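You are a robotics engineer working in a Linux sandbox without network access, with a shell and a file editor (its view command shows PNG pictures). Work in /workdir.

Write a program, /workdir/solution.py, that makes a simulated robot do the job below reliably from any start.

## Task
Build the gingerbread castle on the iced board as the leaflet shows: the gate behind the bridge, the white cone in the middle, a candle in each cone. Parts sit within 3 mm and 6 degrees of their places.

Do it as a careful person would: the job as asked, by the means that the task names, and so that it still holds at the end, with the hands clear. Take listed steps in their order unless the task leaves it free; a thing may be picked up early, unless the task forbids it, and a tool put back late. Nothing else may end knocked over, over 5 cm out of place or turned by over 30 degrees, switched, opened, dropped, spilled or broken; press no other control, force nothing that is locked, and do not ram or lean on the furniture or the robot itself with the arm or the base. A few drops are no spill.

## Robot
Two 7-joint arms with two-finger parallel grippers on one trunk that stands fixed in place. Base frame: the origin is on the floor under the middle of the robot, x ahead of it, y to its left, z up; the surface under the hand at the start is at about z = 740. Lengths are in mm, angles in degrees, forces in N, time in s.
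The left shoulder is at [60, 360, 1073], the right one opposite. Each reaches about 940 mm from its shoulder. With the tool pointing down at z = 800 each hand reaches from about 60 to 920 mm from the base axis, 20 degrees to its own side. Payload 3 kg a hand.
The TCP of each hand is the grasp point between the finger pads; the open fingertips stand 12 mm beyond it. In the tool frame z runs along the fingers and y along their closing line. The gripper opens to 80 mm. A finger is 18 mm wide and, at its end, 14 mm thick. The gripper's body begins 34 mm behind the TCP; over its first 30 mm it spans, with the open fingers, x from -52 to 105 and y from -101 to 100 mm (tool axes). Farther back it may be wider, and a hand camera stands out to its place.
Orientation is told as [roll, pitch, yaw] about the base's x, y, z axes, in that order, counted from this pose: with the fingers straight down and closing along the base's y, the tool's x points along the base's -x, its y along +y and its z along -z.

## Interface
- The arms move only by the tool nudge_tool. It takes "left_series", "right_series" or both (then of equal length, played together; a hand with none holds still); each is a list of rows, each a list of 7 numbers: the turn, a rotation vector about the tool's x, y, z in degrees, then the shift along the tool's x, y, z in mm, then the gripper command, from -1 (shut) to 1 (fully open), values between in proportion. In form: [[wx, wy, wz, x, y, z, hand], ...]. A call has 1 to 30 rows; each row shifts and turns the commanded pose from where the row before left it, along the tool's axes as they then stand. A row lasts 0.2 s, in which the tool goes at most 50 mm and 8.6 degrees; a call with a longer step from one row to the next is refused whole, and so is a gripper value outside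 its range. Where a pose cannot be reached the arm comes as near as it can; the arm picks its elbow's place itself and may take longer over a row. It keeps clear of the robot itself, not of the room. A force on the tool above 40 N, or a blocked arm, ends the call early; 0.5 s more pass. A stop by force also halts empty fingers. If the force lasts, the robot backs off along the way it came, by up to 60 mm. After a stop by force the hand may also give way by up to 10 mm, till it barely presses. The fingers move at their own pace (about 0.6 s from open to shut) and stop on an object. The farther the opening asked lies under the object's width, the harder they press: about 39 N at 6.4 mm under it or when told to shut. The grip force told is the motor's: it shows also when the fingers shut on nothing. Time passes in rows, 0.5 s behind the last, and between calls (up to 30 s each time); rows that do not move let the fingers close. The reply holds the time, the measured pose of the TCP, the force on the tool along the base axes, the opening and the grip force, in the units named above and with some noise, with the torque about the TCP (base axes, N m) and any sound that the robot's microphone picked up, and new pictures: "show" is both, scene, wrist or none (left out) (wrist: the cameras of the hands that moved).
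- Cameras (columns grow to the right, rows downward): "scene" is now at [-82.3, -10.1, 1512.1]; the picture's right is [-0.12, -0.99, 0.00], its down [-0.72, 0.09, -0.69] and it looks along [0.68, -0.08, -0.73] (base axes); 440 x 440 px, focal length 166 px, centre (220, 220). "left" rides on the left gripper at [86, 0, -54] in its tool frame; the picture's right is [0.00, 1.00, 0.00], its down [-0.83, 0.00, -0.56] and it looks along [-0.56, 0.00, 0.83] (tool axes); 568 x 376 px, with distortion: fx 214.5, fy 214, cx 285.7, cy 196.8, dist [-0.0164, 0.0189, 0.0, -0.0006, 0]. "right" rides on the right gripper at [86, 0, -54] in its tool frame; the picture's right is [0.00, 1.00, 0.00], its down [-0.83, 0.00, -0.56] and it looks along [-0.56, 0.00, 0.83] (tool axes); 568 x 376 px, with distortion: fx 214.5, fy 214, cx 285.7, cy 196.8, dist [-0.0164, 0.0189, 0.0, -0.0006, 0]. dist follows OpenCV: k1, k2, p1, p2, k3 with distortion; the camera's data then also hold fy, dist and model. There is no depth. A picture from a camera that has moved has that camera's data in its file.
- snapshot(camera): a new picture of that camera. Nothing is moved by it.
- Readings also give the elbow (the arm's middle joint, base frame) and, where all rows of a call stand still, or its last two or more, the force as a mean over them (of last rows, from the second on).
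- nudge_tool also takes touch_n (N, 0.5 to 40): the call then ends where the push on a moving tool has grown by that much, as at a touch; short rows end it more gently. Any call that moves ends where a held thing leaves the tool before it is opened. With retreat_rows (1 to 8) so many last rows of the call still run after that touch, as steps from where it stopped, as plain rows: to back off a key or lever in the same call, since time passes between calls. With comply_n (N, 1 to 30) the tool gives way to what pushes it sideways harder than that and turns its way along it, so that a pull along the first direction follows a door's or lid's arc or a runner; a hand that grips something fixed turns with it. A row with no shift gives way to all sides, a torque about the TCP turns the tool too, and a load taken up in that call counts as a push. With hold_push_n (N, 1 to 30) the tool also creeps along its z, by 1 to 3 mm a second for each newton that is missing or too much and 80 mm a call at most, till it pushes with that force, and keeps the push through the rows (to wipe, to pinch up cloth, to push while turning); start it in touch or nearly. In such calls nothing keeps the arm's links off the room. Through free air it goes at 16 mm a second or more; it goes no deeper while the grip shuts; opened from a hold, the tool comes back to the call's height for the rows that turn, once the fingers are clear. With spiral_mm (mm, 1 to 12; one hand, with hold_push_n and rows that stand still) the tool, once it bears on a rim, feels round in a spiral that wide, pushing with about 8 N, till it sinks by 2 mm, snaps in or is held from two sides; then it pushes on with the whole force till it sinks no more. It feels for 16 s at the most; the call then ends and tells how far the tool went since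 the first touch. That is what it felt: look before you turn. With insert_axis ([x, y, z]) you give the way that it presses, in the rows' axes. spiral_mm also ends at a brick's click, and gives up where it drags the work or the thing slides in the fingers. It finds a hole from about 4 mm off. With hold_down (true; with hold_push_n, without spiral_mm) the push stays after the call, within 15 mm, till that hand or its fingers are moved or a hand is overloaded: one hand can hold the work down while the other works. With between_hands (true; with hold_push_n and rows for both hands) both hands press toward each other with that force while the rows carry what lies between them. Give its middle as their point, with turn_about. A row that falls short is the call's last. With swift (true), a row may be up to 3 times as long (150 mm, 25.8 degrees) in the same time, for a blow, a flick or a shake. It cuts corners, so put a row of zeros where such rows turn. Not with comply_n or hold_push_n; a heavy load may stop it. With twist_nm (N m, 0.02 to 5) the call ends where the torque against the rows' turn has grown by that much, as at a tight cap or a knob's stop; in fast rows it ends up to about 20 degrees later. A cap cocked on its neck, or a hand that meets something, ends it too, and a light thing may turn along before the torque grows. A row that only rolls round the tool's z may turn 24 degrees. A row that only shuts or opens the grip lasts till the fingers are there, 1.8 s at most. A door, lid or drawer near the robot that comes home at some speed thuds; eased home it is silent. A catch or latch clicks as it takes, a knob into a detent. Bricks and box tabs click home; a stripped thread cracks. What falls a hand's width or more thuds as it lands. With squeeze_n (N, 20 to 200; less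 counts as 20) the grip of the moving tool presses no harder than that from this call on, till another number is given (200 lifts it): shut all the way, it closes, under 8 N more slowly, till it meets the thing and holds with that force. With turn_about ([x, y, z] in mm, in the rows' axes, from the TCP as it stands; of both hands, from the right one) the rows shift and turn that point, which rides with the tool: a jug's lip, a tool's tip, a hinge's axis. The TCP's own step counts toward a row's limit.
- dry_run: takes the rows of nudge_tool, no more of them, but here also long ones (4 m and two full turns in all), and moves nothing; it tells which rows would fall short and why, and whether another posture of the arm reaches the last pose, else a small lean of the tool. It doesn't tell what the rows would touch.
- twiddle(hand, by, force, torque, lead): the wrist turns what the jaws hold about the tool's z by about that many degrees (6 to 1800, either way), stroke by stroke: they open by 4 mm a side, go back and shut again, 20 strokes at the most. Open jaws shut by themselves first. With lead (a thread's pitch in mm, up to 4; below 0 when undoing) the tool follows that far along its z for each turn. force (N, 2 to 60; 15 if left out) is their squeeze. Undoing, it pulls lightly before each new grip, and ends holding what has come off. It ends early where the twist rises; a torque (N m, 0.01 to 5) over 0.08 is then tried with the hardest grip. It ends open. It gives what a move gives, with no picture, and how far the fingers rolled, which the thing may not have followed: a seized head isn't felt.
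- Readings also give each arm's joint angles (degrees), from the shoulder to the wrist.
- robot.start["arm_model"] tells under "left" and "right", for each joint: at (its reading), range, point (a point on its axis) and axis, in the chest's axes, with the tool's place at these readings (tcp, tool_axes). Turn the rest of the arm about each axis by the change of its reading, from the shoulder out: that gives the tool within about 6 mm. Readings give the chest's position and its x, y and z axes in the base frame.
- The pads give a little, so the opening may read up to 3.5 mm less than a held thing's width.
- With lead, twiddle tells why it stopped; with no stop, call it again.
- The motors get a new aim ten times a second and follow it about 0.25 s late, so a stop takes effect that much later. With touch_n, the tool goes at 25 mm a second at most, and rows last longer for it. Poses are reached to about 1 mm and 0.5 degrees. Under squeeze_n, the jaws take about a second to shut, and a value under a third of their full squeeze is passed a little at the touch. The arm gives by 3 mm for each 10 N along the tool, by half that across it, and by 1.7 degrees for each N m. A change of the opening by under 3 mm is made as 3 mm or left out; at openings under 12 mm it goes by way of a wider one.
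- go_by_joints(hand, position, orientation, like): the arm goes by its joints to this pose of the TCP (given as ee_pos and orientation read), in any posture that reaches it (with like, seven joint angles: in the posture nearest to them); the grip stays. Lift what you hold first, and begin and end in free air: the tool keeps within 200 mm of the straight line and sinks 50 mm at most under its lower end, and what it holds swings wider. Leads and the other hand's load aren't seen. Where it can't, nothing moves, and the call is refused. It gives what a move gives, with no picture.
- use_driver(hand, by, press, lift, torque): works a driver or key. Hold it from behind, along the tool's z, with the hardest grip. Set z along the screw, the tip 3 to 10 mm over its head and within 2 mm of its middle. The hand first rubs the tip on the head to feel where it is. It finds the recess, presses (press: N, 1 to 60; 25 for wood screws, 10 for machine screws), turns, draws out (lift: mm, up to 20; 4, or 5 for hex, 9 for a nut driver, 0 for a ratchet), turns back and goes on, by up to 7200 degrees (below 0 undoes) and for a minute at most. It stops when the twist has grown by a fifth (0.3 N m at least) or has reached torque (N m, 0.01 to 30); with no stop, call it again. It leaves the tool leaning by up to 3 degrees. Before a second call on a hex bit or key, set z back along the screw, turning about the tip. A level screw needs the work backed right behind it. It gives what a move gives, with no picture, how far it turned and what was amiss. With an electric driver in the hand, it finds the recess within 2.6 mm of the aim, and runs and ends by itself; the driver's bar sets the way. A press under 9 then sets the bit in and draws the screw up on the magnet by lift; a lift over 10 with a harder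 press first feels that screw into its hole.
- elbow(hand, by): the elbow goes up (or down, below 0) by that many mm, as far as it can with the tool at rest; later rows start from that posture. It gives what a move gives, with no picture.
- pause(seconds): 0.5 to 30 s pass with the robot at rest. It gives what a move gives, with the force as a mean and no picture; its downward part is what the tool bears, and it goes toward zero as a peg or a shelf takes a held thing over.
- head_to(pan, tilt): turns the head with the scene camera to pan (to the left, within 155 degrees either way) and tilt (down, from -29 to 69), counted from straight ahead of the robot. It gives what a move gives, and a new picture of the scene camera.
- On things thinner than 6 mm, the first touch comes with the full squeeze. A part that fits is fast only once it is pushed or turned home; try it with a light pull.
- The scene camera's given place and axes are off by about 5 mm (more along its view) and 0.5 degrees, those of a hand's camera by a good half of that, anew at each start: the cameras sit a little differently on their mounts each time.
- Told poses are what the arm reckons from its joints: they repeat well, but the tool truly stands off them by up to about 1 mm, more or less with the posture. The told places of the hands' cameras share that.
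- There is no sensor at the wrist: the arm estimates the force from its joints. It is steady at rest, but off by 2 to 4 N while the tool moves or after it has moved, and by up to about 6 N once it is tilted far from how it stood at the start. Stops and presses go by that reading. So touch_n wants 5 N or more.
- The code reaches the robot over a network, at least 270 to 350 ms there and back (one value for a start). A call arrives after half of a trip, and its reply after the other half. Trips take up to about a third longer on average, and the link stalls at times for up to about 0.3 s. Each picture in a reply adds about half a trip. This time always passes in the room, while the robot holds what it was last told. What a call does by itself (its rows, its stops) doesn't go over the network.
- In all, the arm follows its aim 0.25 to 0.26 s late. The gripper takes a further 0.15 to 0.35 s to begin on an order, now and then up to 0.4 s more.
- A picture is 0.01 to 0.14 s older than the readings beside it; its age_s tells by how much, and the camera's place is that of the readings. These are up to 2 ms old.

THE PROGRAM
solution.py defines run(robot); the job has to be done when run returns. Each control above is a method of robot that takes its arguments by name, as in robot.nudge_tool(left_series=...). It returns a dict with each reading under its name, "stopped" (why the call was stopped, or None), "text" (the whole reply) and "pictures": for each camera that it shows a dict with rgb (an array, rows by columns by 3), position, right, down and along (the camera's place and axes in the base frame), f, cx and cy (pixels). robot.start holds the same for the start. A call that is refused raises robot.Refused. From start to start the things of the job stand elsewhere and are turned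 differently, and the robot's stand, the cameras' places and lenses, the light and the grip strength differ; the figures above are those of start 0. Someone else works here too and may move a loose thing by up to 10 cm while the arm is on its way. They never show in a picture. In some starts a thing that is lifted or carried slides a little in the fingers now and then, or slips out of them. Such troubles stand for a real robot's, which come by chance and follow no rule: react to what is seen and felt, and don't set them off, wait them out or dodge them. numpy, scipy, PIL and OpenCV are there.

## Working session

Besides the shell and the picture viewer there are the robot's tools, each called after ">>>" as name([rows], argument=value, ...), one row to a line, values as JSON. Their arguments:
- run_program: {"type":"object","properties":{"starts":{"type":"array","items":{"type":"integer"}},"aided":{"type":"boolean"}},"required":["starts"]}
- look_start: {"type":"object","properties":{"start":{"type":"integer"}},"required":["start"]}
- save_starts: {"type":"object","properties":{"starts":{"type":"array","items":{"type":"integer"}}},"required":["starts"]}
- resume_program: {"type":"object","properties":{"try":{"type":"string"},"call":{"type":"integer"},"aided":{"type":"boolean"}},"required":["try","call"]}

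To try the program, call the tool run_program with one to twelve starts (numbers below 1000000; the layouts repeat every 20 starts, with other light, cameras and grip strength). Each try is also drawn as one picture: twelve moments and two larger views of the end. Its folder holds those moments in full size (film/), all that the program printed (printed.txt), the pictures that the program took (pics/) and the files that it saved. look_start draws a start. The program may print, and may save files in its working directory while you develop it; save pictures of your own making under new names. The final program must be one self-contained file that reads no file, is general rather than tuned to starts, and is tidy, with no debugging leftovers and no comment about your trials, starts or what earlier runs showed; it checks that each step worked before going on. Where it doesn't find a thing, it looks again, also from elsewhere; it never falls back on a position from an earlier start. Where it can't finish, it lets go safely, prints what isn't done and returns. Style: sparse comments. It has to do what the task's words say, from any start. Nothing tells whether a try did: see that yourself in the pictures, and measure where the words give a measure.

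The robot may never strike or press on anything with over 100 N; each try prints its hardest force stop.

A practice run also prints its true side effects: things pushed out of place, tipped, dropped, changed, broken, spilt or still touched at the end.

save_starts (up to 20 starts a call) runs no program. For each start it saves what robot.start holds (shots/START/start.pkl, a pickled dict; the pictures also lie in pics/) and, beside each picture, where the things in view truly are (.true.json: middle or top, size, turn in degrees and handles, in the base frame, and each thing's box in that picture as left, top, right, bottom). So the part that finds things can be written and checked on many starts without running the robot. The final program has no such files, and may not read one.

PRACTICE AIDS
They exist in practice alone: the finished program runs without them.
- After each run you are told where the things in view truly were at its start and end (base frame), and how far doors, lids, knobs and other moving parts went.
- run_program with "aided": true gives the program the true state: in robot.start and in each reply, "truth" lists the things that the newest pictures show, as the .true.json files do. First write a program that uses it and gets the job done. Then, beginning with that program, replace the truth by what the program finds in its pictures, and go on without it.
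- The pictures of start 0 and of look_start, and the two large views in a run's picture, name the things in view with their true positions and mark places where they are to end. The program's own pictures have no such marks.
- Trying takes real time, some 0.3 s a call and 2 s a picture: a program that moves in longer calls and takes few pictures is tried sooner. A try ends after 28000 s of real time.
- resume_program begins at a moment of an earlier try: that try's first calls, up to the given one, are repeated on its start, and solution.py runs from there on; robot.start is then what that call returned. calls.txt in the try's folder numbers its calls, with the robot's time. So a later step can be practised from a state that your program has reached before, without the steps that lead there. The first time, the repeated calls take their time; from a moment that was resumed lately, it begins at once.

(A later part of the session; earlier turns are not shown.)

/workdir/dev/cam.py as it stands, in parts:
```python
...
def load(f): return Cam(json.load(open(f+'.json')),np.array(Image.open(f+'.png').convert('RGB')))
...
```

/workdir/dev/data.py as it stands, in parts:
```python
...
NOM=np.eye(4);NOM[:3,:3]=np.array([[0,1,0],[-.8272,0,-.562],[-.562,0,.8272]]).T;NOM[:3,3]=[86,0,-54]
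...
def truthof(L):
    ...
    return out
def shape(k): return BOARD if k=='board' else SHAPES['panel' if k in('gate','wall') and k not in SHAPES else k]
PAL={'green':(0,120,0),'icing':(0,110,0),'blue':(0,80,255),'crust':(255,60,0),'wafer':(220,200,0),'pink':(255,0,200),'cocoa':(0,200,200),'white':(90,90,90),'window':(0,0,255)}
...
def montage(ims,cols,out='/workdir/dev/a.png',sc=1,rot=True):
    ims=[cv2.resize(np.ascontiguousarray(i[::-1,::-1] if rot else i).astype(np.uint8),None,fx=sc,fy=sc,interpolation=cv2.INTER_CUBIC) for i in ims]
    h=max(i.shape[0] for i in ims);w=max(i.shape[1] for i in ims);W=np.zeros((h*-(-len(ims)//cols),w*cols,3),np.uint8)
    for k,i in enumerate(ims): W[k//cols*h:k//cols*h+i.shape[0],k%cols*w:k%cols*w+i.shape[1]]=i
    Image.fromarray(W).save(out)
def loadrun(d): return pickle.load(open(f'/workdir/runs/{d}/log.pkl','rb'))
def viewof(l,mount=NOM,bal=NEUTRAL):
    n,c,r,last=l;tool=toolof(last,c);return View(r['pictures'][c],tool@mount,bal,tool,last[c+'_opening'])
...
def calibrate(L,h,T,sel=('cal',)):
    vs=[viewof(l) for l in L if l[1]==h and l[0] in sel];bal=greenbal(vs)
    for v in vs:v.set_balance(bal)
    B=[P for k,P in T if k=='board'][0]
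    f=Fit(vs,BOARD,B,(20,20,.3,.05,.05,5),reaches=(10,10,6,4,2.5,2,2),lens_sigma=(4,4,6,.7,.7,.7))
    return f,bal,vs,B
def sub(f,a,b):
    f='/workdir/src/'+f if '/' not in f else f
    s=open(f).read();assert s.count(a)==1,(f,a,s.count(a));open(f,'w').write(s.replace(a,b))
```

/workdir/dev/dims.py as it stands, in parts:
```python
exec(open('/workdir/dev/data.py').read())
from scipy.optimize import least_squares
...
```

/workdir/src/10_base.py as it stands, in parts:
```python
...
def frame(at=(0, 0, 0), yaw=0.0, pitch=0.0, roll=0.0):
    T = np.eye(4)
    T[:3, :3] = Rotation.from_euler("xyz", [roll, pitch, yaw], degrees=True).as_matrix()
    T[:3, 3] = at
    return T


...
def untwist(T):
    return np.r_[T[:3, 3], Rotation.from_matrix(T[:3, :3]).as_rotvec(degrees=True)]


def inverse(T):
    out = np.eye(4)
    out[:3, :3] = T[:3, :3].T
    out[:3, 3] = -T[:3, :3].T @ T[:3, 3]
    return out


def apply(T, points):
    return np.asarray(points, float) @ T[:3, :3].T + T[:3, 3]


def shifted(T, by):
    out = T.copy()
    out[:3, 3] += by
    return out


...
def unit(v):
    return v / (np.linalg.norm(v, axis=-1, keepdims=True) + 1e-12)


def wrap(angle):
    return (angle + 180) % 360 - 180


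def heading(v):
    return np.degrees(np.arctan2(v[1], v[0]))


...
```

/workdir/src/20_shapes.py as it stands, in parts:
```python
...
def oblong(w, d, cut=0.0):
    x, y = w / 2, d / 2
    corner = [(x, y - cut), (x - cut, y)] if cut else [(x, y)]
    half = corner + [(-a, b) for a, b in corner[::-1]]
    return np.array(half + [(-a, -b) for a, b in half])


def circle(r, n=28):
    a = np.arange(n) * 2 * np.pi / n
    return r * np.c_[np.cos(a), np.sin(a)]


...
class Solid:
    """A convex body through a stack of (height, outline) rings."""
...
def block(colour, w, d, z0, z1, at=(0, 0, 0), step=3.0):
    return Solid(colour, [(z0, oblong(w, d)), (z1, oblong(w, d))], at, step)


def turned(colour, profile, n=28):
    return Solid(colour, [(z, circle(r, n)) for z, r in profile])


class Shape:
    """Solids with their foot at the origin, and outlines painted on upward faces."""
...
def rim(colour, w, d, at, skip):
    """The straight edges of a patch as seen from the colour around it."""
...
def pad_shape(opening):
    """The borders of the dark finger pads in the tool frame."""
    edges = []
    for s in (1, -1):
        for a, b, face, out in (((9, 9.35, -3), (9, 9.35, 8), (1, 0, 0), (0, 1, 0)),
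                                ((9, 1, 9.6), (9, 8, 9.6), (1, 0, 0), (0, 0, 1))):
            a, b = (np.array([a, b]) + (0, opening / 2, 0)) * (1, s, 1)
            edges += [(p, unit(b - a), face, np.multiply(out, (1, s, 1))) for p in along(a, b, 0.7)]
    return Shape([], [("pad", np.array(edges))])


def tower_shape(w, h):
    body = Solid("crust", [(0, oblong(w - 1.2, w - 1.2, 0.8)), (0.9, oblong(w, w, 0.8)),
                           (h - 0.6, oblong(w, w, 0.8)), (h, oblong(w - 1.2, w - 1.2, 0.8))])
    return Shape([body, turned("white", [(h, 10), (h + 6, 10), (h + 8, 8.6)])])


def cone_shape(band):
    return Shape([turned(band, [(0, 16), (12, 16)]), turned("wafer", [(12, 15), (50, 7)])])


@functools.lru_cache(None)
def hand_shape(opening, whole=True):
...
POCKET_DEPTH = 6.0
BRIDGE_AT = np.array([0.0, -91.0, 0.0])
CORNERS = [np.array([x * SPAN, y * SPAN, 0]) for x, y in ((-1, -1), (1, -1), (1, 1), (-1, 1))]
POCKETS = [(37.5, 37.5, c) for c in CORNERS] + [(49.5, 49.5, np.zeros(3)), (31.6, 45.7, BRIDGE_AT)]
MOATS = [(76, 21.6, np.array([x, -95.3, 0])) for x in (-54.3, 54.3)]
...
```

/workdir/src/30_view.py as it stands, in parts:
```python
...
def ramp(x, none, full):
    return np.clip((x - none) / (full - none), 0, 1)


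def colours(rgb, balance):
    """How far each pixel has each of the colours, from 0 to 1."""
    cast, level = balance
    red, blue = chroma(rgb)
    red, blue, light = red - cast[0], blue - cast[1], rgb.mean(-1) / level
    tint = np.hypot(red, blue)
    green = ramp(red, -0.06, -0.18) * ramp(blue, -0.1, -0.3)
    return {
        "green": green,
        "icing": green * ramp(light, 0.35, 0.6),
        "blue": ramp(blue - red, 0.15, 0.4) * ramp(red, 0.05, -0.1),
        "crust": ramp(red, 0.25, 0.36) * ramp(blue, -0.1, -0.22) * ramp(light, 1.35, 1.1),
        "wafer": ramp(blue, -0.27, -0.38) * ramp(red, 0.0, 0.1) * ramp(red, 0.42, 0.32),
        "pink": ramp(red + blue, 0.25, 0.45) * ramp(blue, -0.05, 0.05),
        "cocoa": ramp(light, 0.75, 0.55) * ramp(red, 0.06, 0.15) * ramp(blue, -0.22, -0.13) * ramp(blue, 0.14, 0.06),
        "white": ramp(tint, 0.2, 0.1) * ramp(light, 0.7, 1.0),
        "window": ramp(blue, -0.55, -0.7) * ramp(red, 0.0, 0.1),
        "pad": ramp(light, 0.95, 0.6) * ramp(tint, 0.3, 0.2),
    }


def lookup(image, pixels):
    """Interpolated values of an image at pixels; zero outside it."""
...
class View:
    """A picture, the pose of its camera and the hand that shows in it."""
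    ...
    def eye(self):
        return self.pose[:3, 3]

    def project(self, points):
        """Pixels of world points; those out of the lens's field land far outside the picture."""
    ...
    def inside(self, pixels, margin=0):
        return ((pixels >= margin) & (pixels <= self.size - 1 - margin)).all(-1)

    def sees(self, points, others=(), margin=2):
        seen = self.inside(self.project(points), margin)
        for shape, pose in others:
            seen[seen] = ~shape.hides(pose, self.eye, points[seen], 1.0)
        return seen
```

```bash
cd /workdir; python3 - <<'E'
exec(open('/workdir/dev/data.py').read())
f='20_shapes.py'
sub(f,'(9, 9.35, -3), (9, 9.35, 8)','(9, 9.5, -3), (9, 9.5, 8)')
sub(f,'(9, 1, 9.6), (9, 8, 9.6)','(9, 1, 9.7), (9, 8, 9.7)')
s=open('src/'+f).read()
a=s.index('def tower_shape');b=s.index('@functools')
s=s[:a]+'''def tower_shape(w, h):
    body = Solid("crust", [(z, oblong(w - less, w - less, 1)) for z, less in ((0, 1.2), (0.9, 0), (h - 1.3, 0), (h, 2.6))])
    return Shape([body, turned("white", [(h, 10.5), (h + 6, 10.5), (h + 8, 8.4)])])


def cone_shape(band):
    return Shape([turned("wafer", [(12.7, 15.3), (49.2, 6.9)]), turned(band, [(0, 16.1), (12.7, 16.1)])])


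'''+s[b:]
a=s.index('POCKETS =')
s=s[:a]+'''POCKETS = [(37.7, 37.7, c) for c in CORNERS] + [(49.7, 49.7, np.zeros(3)), (32, 46, BRIDGE_AT)]
MOATS = [(75.6, 21, np.array([x, -95.3, 0])) for x in (-54.4, 54.4)]
BOARD_MIDDLE = np.array([0.0, -21.9, 0.0])
BOARD = Shape([block("green", 199.6, 235.4, -POCKET_DEPTH, 0, BOARD_MIDDLE, 6)],
              [rim("icing", *p, 3) for p in POCKETS] + [rim("icing", *m, 7) for m in MOATS])
PANEL = Shape([block("crust", 99, 5.8, 0, 57.8, step=2)]
              + [block("crust", 9.8, 5.8, 57.8, 65.8, (x, 0, 0), 2) for x in (-33, -11, 11, 33)])
SHAPES = {
    "keep": tower_shape(48, 105),
    "tower": tower_shape(35.9, 85),
    "wall": PANEL,
    "gate": PANEL,
    "pink cone": cone_shape("pink"),
    "white cone": cone_shape("white"),
    "bridge": Shape([Solid("cocoa", [(0, oblong(29.8, 44)), (11, oblong(29.8, 44)), (16.1, oblong(28.2, 41.5))], step=2)]),
    "candle": Shape([turned("blue", [(0, 2.95), (53.2, 2.95), (56, 2)], 12, 1.5)]),
}
'''
s=s.replace('''def turned(colour, profile, n=28):
    return Solid(colour, [(z, circle(r, n)) for z, r in profile])''','''def turned(colour, profile, n=28, step=2.0):
    return Solid(colour, [(z, circle(r, n)) for z, r in profile], step=step)''')
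open('src/'+f,'w').write(s)
sub('30_view.py','''    def sees(self''','''    def blind(self, others):
        """The pixels that the hand and these shapes cover."""
        mask = np.zeros(self.rgb.shape[:2], np.uint8)
        for shape, pose in [*self.hand, *others]:
            for solid in shape.solids:
                points = apply(pose, solid.edges[:, 0])
                points = points[(points - self.eye) @ self.pose[:3, 2] > 5]
                if len(points):
                    cv2.fillConvexPoly(mask, cv2.convexHull(np.int32(self.project(points).round())), 1)
        return cv2.dilate(mask, np.ones((3, 3), np.uint8))

    def sees(self''')
sub('/workdir/dev/data.py',"return BOARD if k=='board' else SHAPES['panel' if k in('gate','wall') and k not in SHAPES else k]","return BOARD if k=='board' else SHAPES[k]")
E
cat > src/45_find.py <<'E'


# ---------------------------------------------------------------- finding things

class Thing:
    def __init__(self, kind, pose):
        self.kind, self.pose, self.place = kind, pose, None

    @property
    def shape(self):
        return SHAPES[self.kind]

    @property
    def body(self):
        return self.shape, self.pose

    @property
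    def middle(self):
        return apply(self.pose, UP * self.shape.height / 2)


def grid(centre, half, step):
    ticks = np.arange(-half, half + 1e-6, step)
    return np.stack([*np.meshgrid(centre[0] + ticks, centre[1] + ticks, indexing="ij"), np.zeros((len(ticks),) * 2)], -1)


def correlate(image, kernel):
    return cv2.filter2D(np.float32(image), -1, np.float32(kernel), borderType=cv2.BORDER_CONSTANT)


def spot_board(view, centre, half, others=()):
    """The board's rough pose and how well (up to 1) the icing's colours agree with it."""
    points, step = grid(centre, half, 4) + UP * ICING, 4
    pixels = view.project(points)
    seen = view.inside(pixels) * (1 - lookup(np.float32(view.blind(others)), pixels))
    green, blue = (seen * (2 * lookup(view.maps[c], pixels) - 1) for c in ("green", "blue"))
    best = (None, -1)
    for yaw in range(0, 360, 4):
        local = apply(frame(BOARD_MIDDLE, -yaw), grid((0, 0), 168, step))

        def within(patches, more=0):
            return np.any([(abs(local - at)[..., :2] < (w / 2 + more, d / 2 + more)).all(-1) for w, d, at in patches], 0)
        moat, plate = within(MOATS), [(200, 236, BOARD_MIDDLE)]
        icing = within(plate) & ~within(POCKETS) & ~moat
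        bare = within(plate, 12) & ~icing
        score = 0.4 * correlate(green, icing / icing.sum() - bare / bare.sum()) + 0.2 * correlate(blue, moat / moat.sum())
        at = np.unravel_index(score.argmax(), score.shape)
        if score[at] > best[1]:
            best = frame(points[at], yaw) @ frame(-BOARD_MIDDLE), score[at]
    return best


def shading(views, pose, normal, spots, beside, others):
    """How much brighter a face is at spots than beside them, and the weight of that evidence."""
    total = weight = 0.0
    spots, beside = apply(pose, spots), apply(pose, beside)
    for view in views:
        ray = view.eye - spots.mean(0)
        size = ray @ pose[:3, :3] @ normal * view.focal[0] / (ray @ ray)
        seen = view.sees(spots, [*view.hand, *others]) & view.sees(beside, [*view.hand, *others])
        if size > 0.1 and seen.any():
            a, b = (lookup(view.rgb, view.project(p[seen])).mean() + 5 for p in (spots, beside))
            weight += size * seen.mean()
            total += size * seen.mean() * (a - b) / (a + b)
    return total, weight


def face_points(xs, y, zs):
    return np.array([(x, y, z) for x in xs for z in zs], float)


def identify(views, kind, pose, others):
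    """What the marks on a thing say: its kind, its pose with the grooves to +x and +y, and if that is sure."""
    if kind == "tower":
        spots, beside = face_points((-2, 2), 18, range(44, 59, 2)), face_points((-12, 12), 18, range(44, 59, 2))
        bright = np.array([shading(views, pose @ frame(yaw=90 * k), (0, 1, 0), spots, beside, others)[0] for k in range(4)])
        bright = bright[2:] - bright[:2]
        if bright[0] < 0:
            pose = pose @ frame(yaw=180)
        if bright[0] * bright[1] > 0:
            pose = pose @ frame(yaw=90)
        return kind, pose, abs(bright).min() > 0.03
    if kind in ("wall", "gate"):
        spots, beside = face_points((-4, 4), 3, range(20, 37, 2)), face_points((-21, 21), 3, range(24, 41, 2))
        faces = [shading(views, pose @ frame(yaw=yaw), (0, 1, 0), beside, beside * (1.65, 1, 1), others) for yaw in (0, 180)]
        arch = [shading(views, pose @ frame(yaw=yaw), (0, 1, 0), spots, beside * (1.65, 1, 1), others) for yaw in (0, 180)]
        (windows, weight), (arch, _) = np.sum(faces, 0), np.sum(arch, 0)
        return "wall" if windows + arch > 0 else "gate", pose, abs(windows + arch) > 0.03
    if "cone" in kind:
        band, pink = apply(pose, np.c_[circle(16.2), np.full(28, 6)]), []
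        for view in views:
            seen = view.sees(band, [*view.hand, *others])
            seen &= ((view.eye - band) * unit(band - band.mean(0))).sum(1) > 0.3 * np.linalg.norm(view.eye - band[0])
            pink += list(lookup(view.maps["pink"], view.project(band[seen])))
        return "pink cone" if np.sum(pink) > 0.2 * len(pink) else "white cone", pose, len(pink) > 4
    return kind, pose, True


class Search:
    """Looks for shapes in the space that all views show in the shape's colour."""
    STEP = 2.0

    def __init__(self, views, centre, half):
        self.views, self.ground = views, grid(centre, half, self.STEP)
        self.pixels = functools.lru_cache(None)(lambda z: [v.project(self.ground + UP * z) for v in views])

    def evidence(self, colour, others):
        maps = []
        for view in self.views:
            own = np.maximum(view.maps[colour], view.maps["window"] * (colour == "crust"))
            own = cv2.morphologyEx(own, cv2.MORPH_CLOSE, np.ones((5, 5), np.uint8))
            open_ = 1 - np.float32(view.blind(others))
            maps.append(np.dstack([(1 - own) * open_, open_]))

        @functools.lru_cache(None)
        def level(z):
            values = np.array([lookup(m, p) for m, p in zip(maps, self.pixels(z))])
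            return (1 - 2 * values[..., 0].max(0)) * np.minimum(values[..., 1].sum(0), 2) / 2
        return level

    def candidates(self, solid, rests, others):
        """Poses of a solid, best first; rests are its possible poses over the origin."""
        level = self.evidence(solid.colour, others)
        around = grid((0, 0), 2 * np.ceil(solid.radius / 2) + 8, self.STEP)
        scores = []
        for rest in rests:
            heights = apply(rest, solid.corners)[:, 2]
            middle, score, count = apply(rest, solid.middle) * (1, 1, 0), 0, 0
            for z in np.unique(np.round(np.linspace(heights.min(), heights.max(), 9)[1::2] / 2) * 2):
                distance = solid.distance(apply(inverse(rest), around + middle + UP * z))
                core, halo = distance < -0.5, (distance > 2.5) & (distance < 7)
                if core.any():
                    score, count = score + correlate(level(z), core / core.sum() - 0.5 * halo / halo.sum()), count + 1
            scores.append(score / count)
        best, which = np.max(scores, 0), np.argmax(scores, 0)
        peaks = np.argwhere((best == ndimage.maximum_filter(best, 9)) & (best > 0.45))
        for at in sorted(map(tuple, peaks), key=lambda at: -best[at])[:12]:
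            rest = rests[which[at]]
            yield best[at], shifted(rest, self.ground[at] - apply(rest, solid.middle) * (1, 1, 0))
E
cat > dev/t.py <<'E'
exec(open('/workdir/dev/data.py').read())
import time
YAWS={'keep':range(0,90,10),'tower':range(0,90,10),'wall':range(0,180,5),'white cone':[0],'bridge':range(0,180,10),'candle':[0]}
for st in (3,7,8,14,17,19):
    L=loadrun(f'006_start{st}');T=truthof(L);B=[P for k,P in T if k=='board'][0]
    S=pickle.load(open(f'shots/{st}/start.pkl','rb'))['pictures']['scene'];C=np.eye(4);C[:3,:3]=np.array([S['right'],S['down'],S['along']]).T;C[:3,3]=S['position']
    t=time.time();P,sc=spot_board(View(S,C),(600,0),400);print('scene',untwist(inverse(B)@P)[[0,1,5]],'%.2f %.1fs'%(sc,time.time()-t),end=' ')
    P,sc=spot_board(viewof(L[3]),P[:2,3],100);print('hand',untwist(inverse(B)@P)[[0,1,5]],'%.2f'%sc)
    for h in ('left','right'):
        f,bal,vs,B=calibrate(L,h,T)
        vs=[viewof(l,NOM@f.lens,bal) for l in L if l[1]==h and l[0]=='survey']
        t=time.time();s=Search(vs,B[:2,3]+[-20,SIDE[h]*315],220);known=[];out=[];rej=[]
        for k in YAWS:
            for sc,P in s.candidates(SHAPES[k].solids[0],[frame(UP*TRAY,y) for y in YAWS[k]],known):
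                if any(sh.distance(Q,apply(P,SHAPES[k].edges[:,0])).min()<-1 for sh,Q in known): continue
                g=Fit(vs,SHAPES[k],P,FLAT if len(YAWS[k])>1 else ROUND,known,reaches=(4,2.5,2))
                kk,Q=min(T,key=lambda t:np.linalg.norm(t[1][:2,3]-g.pose[:2,3]));d=np.linalg.norm(Q[:2,3]-g.pose[:2,3])
                if g.share>.3: known.append((SHAPES[k],g.pose));out.append((k,g.pose,sc,g.share,kk,Q,d))
                else: rej.append('%s s%.2f q%.2f d%.0f'%(k[:4],sc,g.share,d))
        txt=[]
        for k,P,sc,q,kk,Q,d in out:
            k2,P2,sure=identify(vs,k,P,[o for o in known if o[1] is not P]);dy=wrap(heading(P2[:,0])-heading(Q[:,0]))
            bad=k2!=kk or d>3 or (k=='tower' and abs(dy)>10)
            txt.append('%s s%.1f q%.2f%s%s'%(k2[:4],sc,q,'' if sure else '?',' BAD(%s d%.0f dy%.0f)'%(kk,d,dy) if bad else ''))
        print(st,h[0],'%.1fs'%(time.time()-t),len(out),' | '.join(txt),'\n     REJ',rej)
E
python3 dev/t.py
```

```text
scene [12.76 -1.21 -2.  ] 0.69 0.6s hand [ 6.11  1.67 -2.  ] 0.57
3 l 1.5s 5 keep s0.5 q0.70 | towe s0.7 q0.57 | towe s0.5 q0.66 | whit s0.7 q0.35 | brid s1.1 q0.75 
     REJ ['whit s1.03 q0.25 d1', 'whit s0.88 q0.27 d0', 'whit s0.62 q0.26 d0', 'whit s0.53 q0.20 d2']
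3 r 1.3s 3 wall s0.7 q0.66 | wall s0.6 q0.73 | gate s0.5 q0.55 
     REJ []
scene [-11.03   0.52   0.  ] 0.74 0.6s hand [-2.34  2.71  0.  ] 0.61
7 l 1.6s 8 keep s0.6 q0.76 | towe s0.7 q0.63 | towe s0.7 q0.73 | towe s0.5 q0.78 | pink s1.1 q0.34 | pink s1.1 q0.36 | whit s0.7 q0.42 | brid s1.4 q0.82 
     REJ ['whit s0.82 q0.30 d1', 'whit s0.60 q0.23 d1']
7 r 1.2s 1 wall s0.5 q0.68 
     REJ []
scene [ -1.42 -15.33   0.  ] 0.64 0.7s hand [-0.16 -5.37  0.  ] 0.64
8 l 1.5s 4 towe s0.7 q0.62 | towe s0.6 q0.65 | whit s0.6 q0.42 | brid s1.3 q0.78 
     REJ ['towe s0.52 q0.25 d17', 'whit s0.83 q0.28 d1', 'whit s0.74 q0.29 d1', 'whit s0.51 q0.22 d1', 'whit s0.46 q0.22 d1']
8 r 1.4s 3 wall s0.5 q0.66 | gate s0.5 q0.52 | wall s0.5 q0.80 
     REJ []
scene [-5.19 -4.46 -1.  ] 0.67 0.7s hand [ 0.7  -3.39 -1.  ] 0.60
14 l 1.6s 7 keep s0.5 q0.70 | towe s0.8 q0.60 | towe s0.6 q0.63 | pink s1.2 q0.33 | pink s1.0 q0.33 | whit s0.8 q0.45 | brid s1.3 q0.80 
     REJ ['whit s0.80 q0.30 d1', 'whit s0.64 q0.24 d0']
14 r 1.6s 4 wall s0.7 q0.63 | wall s0.6 q0.73 | gate s0.6 q0.55 | wall s0.5 q0.62 
     REJ []
scene [ -6.16 -12.4   -1.  ] 0.63 0.7s hand [ 0.7  -3.39 -1.  ] 0.63
17 l 1.6s 7 towe s0.8 q0.71 | towe s0.6 q0.64 | towe s0.5 q0.59 | pink s1.0 q0.30 | pink s0.8 q0.31 | whit s0.7 q0.54 | brid s1.1 q0.75 
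     REJ ['towe s0.54 q0.26 d20', 'whit s0.96 q0.28 d1', 'whit s0.65 q0.27 d0']
17 r 1.3s 2 wall s0.7 q0.58 | gate s0.5 q0.56 
     REJ []
scene [ 6.6   8.52 -1.  ] 0.60 0.6s hand [ 2.49 -3.47 -1.  ] 0.49
19 l 1.6s 6 keep s0.6 q0.72 | towe s0.9 q0.73 | towe s0.6 q0.65 | towe s0.6 q0.67 | whit s0.5 q0.36 | brid s1.2 q0.73 
     REJ ['whit s0.96 q0.15 d2', 'whit s0.94 q0.24 d1', 'whit s0.57 q0.18 d1', 'whit s0.52 q0.15 d2']
19 r 1.2s 2 wall s0.6 q0.61 | gate s0.5 q0.68 
     REJ []
```

```bash
cd /workdir; python3 - <<'E'
exec(open('/workdir/dev/data.py').read())
sub('30_view.py','"wafer": ramp(blue, -0.27, -0.38) * ramp(red, 0.0, 0.1) * ramp(red, 0.42, 0.32),','"wafer": ramp(blue, -0.12, -0.42) * ramp(red, -0.05, 0.08) * ramp(red, 0.42, 0.32),')
sub('45_find.py','''            own = cv2.morphologyEx(own, cv2.MORPH_CLOSE, np.ones((5, 5), np.uint8))
''','''            own = ramp(own, 0.55, 0.8) if colour == "wafer" else ramp(own, 0.15, 0.5)
            own = cv2.erode(cv2.dilate(own, np.ones((7, 7), np.uint8)), np.ones((5, 5), np.uint8))
''')
sub('45_find.py','''            return (1 - 2 * values[..., 0].max(0)) * np.minimum(values[..., 1].sum(0), 2) / 2
''','''            against, count = values[..., 0], values[..., 1].sum(0)
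            return (1 - against.max(0) - against.sum(0) / (count + 1e-3)) * np.minimum(count, 2) / 2
''')
sub('45_find.py','(best > 0.45)','(best > 0.3)')
sub('/workdir/dev/t.py',"                g=Fit(vs,SHAPES[k],P,","                if 'cone' in k: k=identify(vs,k,P,known)[0]\n                g=Fit(vs,SHAPES[k],P,")
sub('/workdir/dev/t.py',"FLAT if len(YAWS[k])>1 else ROUND","ROUND if 'cone' in k or k=='candle' else FLAT")
sub('/workdir/dev/t.py',"t=time.time();P,sc=spot","#")
sub('/workdir/dev/t.py',"    P,sc=spot_board(viewof","    #")
E
python3 dev/t.py
```

```text
3 l 2.1s 11 keep s0.8 q0.70 | towe s0.9 q0.57 | towe s0.8 q0.66 | towe s0.6 q0.70 | towe s0.5 q0.68 | pink s1.3 q0.52 | pink s1.2 q0.53 | whit s1.1 q0.43 | pink s1.0 q0.45 | pink s1.0 q0.44 | brid s1.4 q0.75 
     REJ ['keep s0.50 q0.04 d3', 'keep s0.47 q0.12 d9', 'keep s0.42 q0.09 d3', 'keep s0.30 q0.11 d8']
3 r 1.9s 9 wall s0.9 q0.66 | wall s0.9 q0.56 | gate s0.8 q0.56 | wall s0.8 q0.74 | cand s0.9 q0.58 BAD(candle d40 dy98) | cand s0.9 q0.58 BAD(candle d80 dy98) | cand s0.9 q0.54 | cand s0.9 q0.58 | cand s0.9 q0.57 
     REJ ['towe s0.46 q0.14 d26', 'towe s0.45 q0.15 d25', 'towe s0.41 q0.07 d3', 'towe s0.31 q0.07 d4', 'towe s0.30 q0.10 d26']
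7 l 2.0s 11 keep s0.9 q0.76 | towe s0.9 q0.63 | towe s0.8 q0.73 | towe s0.8 q0.78 | towe s0.6 q0.79 | pink s1.3 q0.61 | pink s1.3 q0.62 | pink s1.2 q0.50 | whit s1.2 q0.49 | pink s1.1 q0.50 | brid s1.4 q0.82 
     REJ ['keep s0.59 q0.14 d10', 'keep s0.49 q0.11 d8', 'keep s0.45 q0.07 d3', 'keep s0.43 q0.16 d9']
7 r 2.0s 9 wall s1.0 q0.53 | wall s1.0 q0.51 | wall s0.7 q0.69 | gate s0.6 q0.62 | cand s0.9 q0.62 | cand s0.9 q0.56 BAD(candle d81 dy91) | cand s0.9 q0.60 BAD(candle d41 dy91) | cand s0.8 q0.58 | cand s0.8 q0.58 
     REJ ['towe s0.46 q0.10 d31', 'towe s0.45 q0.15 d26', 'towe s0.45 q0.14 d26', 'towe s0.45 q0.14 d25', 'towe s0.36 q0.04 d4', 'wall s0.33 q0.05 d23', 'wall s0.32 q0.07 d40']
8 l 2.0s 11 keep s0.8 q0.70 | towe s0.9 q0.65 | towe s0.9 q0.63 | towe s0.6 q0.81 | towe s0.5 q0.67 | pink s1.2 q0.53 | pink s1.2 q0.55 | whit s1.1 q0.52 | pink s1.0 q0.47 | pink s1.0 q0.49 | brid s1.4 q0.78 
     REJ ['keep s0.53 q0.12 d9', 'keep s0.49 q0.09 d8', 'keep s0.45 q0.11 d3', 'keep s0.36 q0.11 d0']
8 r 2.0s 9 wall s0.9 q0.60 | gate s0.9 q0.57 | wall s0.8 q0.65 | wall s0.7 q0.80 | cand s0.9 q0.57 BAD(candle d79 dy92) | cand s0.8 q0.59 | cand s0.8 q0.54 | cand s0.8 q0.58 BAD(candle d40 dy92) | cand s0.8 q0.54 
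     REJ ['towe s0.38 q0.13 d26', 'towe s0.36 q0.10 d7', 'towe s0.36 q0.12 d12', 'towe s0.36 q0.09 d28', 'towe s0.34 q0.07 d7', 'towe s0.34 q0.09 d26']
14 l 2.0s 11 keep s0.8 q0.70 | towe s0.9 q0.60 | towe s0.8 q0.63 | towe s0.5 q0.72 | towe s0.5 q0.78 | pink s1.3 q0.60 | pink s1.2 q0.57 | pink s1.2 q0.50 | whit s1.1 q0.52 | pink s1.1 q0.49 | brid s1.4 q0.80 
     REJ ['keep s0.59 q0.09 d3', 'keep s0.56 q0.14 d10', 'keep s0.43 q0.18 d9', 'keep s0.40 q0.10 d7']
14 r 1.9s 9 wall s1.1 q0.61 | gate s0.9 q0.55 | wall s0.8 q0.63 | wall s0.8 q0.74 | cand s0.9 q0.53 BAD(candle d4 dy91) | cand s0.9 q0.52 BAD(candle d80 dy91) | cand s0.9 q0.48 | cand s0.9 q0.56 BAD(candle d41 dy91) | cand s0.8 q0.57 
     REJ ['towe s0.48 q0.03 d7', 'towe s0.44 q0.16 d25', 'towe s0.41 q0.07 d6', 'towe s0.40 q0.16 d27', 'towe s0.37 q0.10 d26']
17 l 2.1s 11 keep s0.9 q0.65 | towe s0.9 q0.59 | towe s0.8 q0.59 | towe s0.8 q0.75 | towe s0.5 q0.57 | pink s1.3 q0.49 | pink s1.3 q0.49 | whit s1.2 q0.60 | pink s1.2 q0.51 | pink s1.1 q0.46 | brid s1.4 q0.75 
     REJ ['keep s0.52 q0.13 d8', 'keep s0.50 q0.11 d7', 'keep s0.45 q0.08 d11', 'keep s0.31 q0.10 d5', 'whit s0.55 q0.04 d90']
17 r 2.1s 9 wall s1.0 q0.51 | wall s1.0 q0.49 | wall s0.7 q0.58 | gate s0.6 q0.62 | cand s1.0 q0.58 | cand s1.0 q0.51 | cand s0.9 q0.53 BAD(candle d38 dy89) | cand s0.9 q0.54 BAD(candle d79 dy89) | cand s0.8 q0.53 
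     REJ ['towe s0.48 q0.11 d32', 'towe s0.44 q0.16 d28', 'towe s0.42 q0.08 d31', 'towe s0.41 q0.14 d24', 'towe s0.36 q0.06 d4', 'wall s0.34 q0.06 d24', 'wall s0.34 q0.11 d43']
19 l 2.0s 11 keep s1.0 q0.72 | towe s0.9 q0.61 | towe s0.9 q0.65 | towe s0.9 q0.78 | towe s0.6 q0.56 | pink s1.3 q0.49 | pink s1.2 q0.42 | pink s1.1 q0.42 | whit s1.1 q0.47 | pink s1.1 q0.40 | brid s1.4 q0.73 
     REJ ['keep s0.56 q0.22 d9', 'keep s0.54 q0.13 d13', 'keep s0.46 q0.07 d10', 'keep s0.35 q0.09 d7']
19 r 2.6s 10 wall s0.9 q0.49 | wall s0.7 q0.61 | wall s0.6 q0.51 | gate s0.6 q0.67 | gate s0.4 q0.38 BAD(wall d30 dy134) | cand s0.9 q0.55 | cand s0.9 q0.57 | cand s0.8 q0.57 BAD(candle d40 dy94) | cand s0.8 q0.59 BAD(candle d80 dy94) | cand s0.8 q0.62 
     REJ ['towe s0.52 q0.15 d26', 'towe s0.49 q0.11 d30', 'towe s0.44 q0.17 d26', 'towe s0.43 q0.17 d25', 'towe s0.37 q0.10 d14', 'wall s0.42 q0.13 d40', 'wall s0.41 q0.09 d42', 'wall s0.40 q0.06 d27', 'whit s0.37 q0.07 d222']
```

```bash
cd /workdir
python3 - <<'E'
exec(open('/workdir/dev/data.py').read())
ims=[]
for st in range(20):
    S=pickle.load(open(f'shots/{st}/start.pkl','rb'))
    import json
    T=json.load(open(f'shots/{st}/pics/000_scene.true.json'))
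    T=T if isinstance(T,list) else T['things']
    b=[t for t in T if 'board' in t['name']][0]
    print(st,b['centre'],b['yaw'],S['left_ee_pos'],S['right_ee_pos'],S['chest position'], S['head pan, tilt'])
    if st in(0,14,17,3,8,19): ims.append(S['pictures']['scene']['rgb'])
montage(ims,3,sc=1.3,rot=False)
E
```

```text
0 [608.0, -86.0, 749.0] -85.0 [596.8, 305.6, 1024.2] [506.5, -137.7, 1033.7] [-0.0, -0.0, 1073.1] [-7.1, 46.7]
1 [601.0, -133.0, 749.0] -100.0 [516.3, 235.3, 1071.8] [636.4, -265.6, 983.6] [-0.1, 0.1, 1073.1] [-12.4, 41.4]
2 [648.0, -26.0, 749.0] -94.0 [551.9, 379.7, 1068.4] [517.2, -168.9, 1054.5] [-0.1, 0.0, 1073.0] [-1.0, 53.1]
3 [612.0, -91.0, 749.0] -170.0 [509.5, 270.2, 1053.4] [537.0, -179.1, 999.7] [-0.0, 0.0, 1073.1] [-5.7, 48.8]
4 [627.0, -92.0, 749.0] -83.0 [547.8, 338.1, 1067.3] [553.2, -167.7, 1080.2] [-0.0, 0.0, 1072.9] [-0.6, 53.3]
5 [616.0, -130.0, 749.0] -84.0 [483.0, 230.2, 1077.0] [651.4, -214.2, 998.6] [-0.1, 0.1, 1073.0] [-7.2, 46.6]
6 [548.0, -28.0, 749.0] -105.0 [469.3, 307.6, 1015.2] [577.7, -150.7, 1087.7] [-0.1, -0.1, 1073.0] [-4.0, 45.5]
7 [595.0, -95.0, 749.0] -92.0 [544.8, 254.7, 1088.2] [578.7, -217.1, 1055.5] [-0.3, 0.0, 1072.9] [-7.6, 57.7]
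8 [595.0, -15.0, 749.0] -96.0 [523.4, 428.8, 1017.3] [506.1, -93.3, 1000.9] [-0.2, 0.0, 1073.1] [-2.3, 36.2]
9 [603.0, -8.0, 749.0] -93.0 [547.7, 328.6, 1040.5] [535.2, -96.5, 993.6] [0.1, -0.2, 1073.2] [1.5, 50.0]
10 [626.0, -12.0, 749.0] -90.0 [468.7, 291.5, 1081.3] [408.0, -47.0, 1054.2] [-0.1, -0.0, 1072.9] [-0.3, 46.6]
11 [602.0, -86.0, 749.0] -101.0 [617.8, 247.7, 1018.6] [608.3, -220.8, 1015.6] [0.1, 0.1, 1072.9] [-6.0, 48.6]
12 [589.0, 13.0, 749.0] -83.0 [543.0, 395.4, 1079.9] [482.6, -51.2, 983.5] [-0.1, 0.1, 1072.9] [8.6, 45.9]
13 [624.0, -33.0, 749.0] -96.0 [561.9, 383.8, 1065.0] [538.0, -126.8, 1026.0] [-0.0, 0.0, 1073.1] [-5.9, 48.5]
14 [713.0, -189.0, 749.0] -83.0 [613.8, 222.9, 1035.8] [593.0, -371.3, 1074.5] [0.0, -0.0, 1073.1] [-11.3, 43.4]
15 [639.0, -81.0, 749.0] -101.0 [517.4, 255.1, 1045.5] [558.6, -246.1, 1079.6] [-0.0, -0.3, 1073.0] [-2.0, 39.9]
16 [500.0, 10.0, 749.0] -85.0 [480.3, 402.5, 1066.4] [662.2, -121.1, 1026.0] [0.1, 0.0, 1073.1] [2.1, 56.5]
17 [709.0, -93.0, 749.0] -83.0 [520.1, 301.1, 985.1] [601.5, -230.8, 1019.6] [0.1, -0.1, 1072.9] [-8.3, 46.9]
18 [629.0, -83.0, 749.0] -79.0 [487.8, 244.0, 1034.0] [673.2, -172.8, 1034.7] [0.0, 0.1, 1073.1] [-1.3, 42.6]
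19 [613.0, 76.0, 749.0] -103.0 [444.1, 412.0, 1055.7] [407.8, -48.1, 1056.3] [0.0, -0.1, 1073.0] [10.8, 53.1]
```

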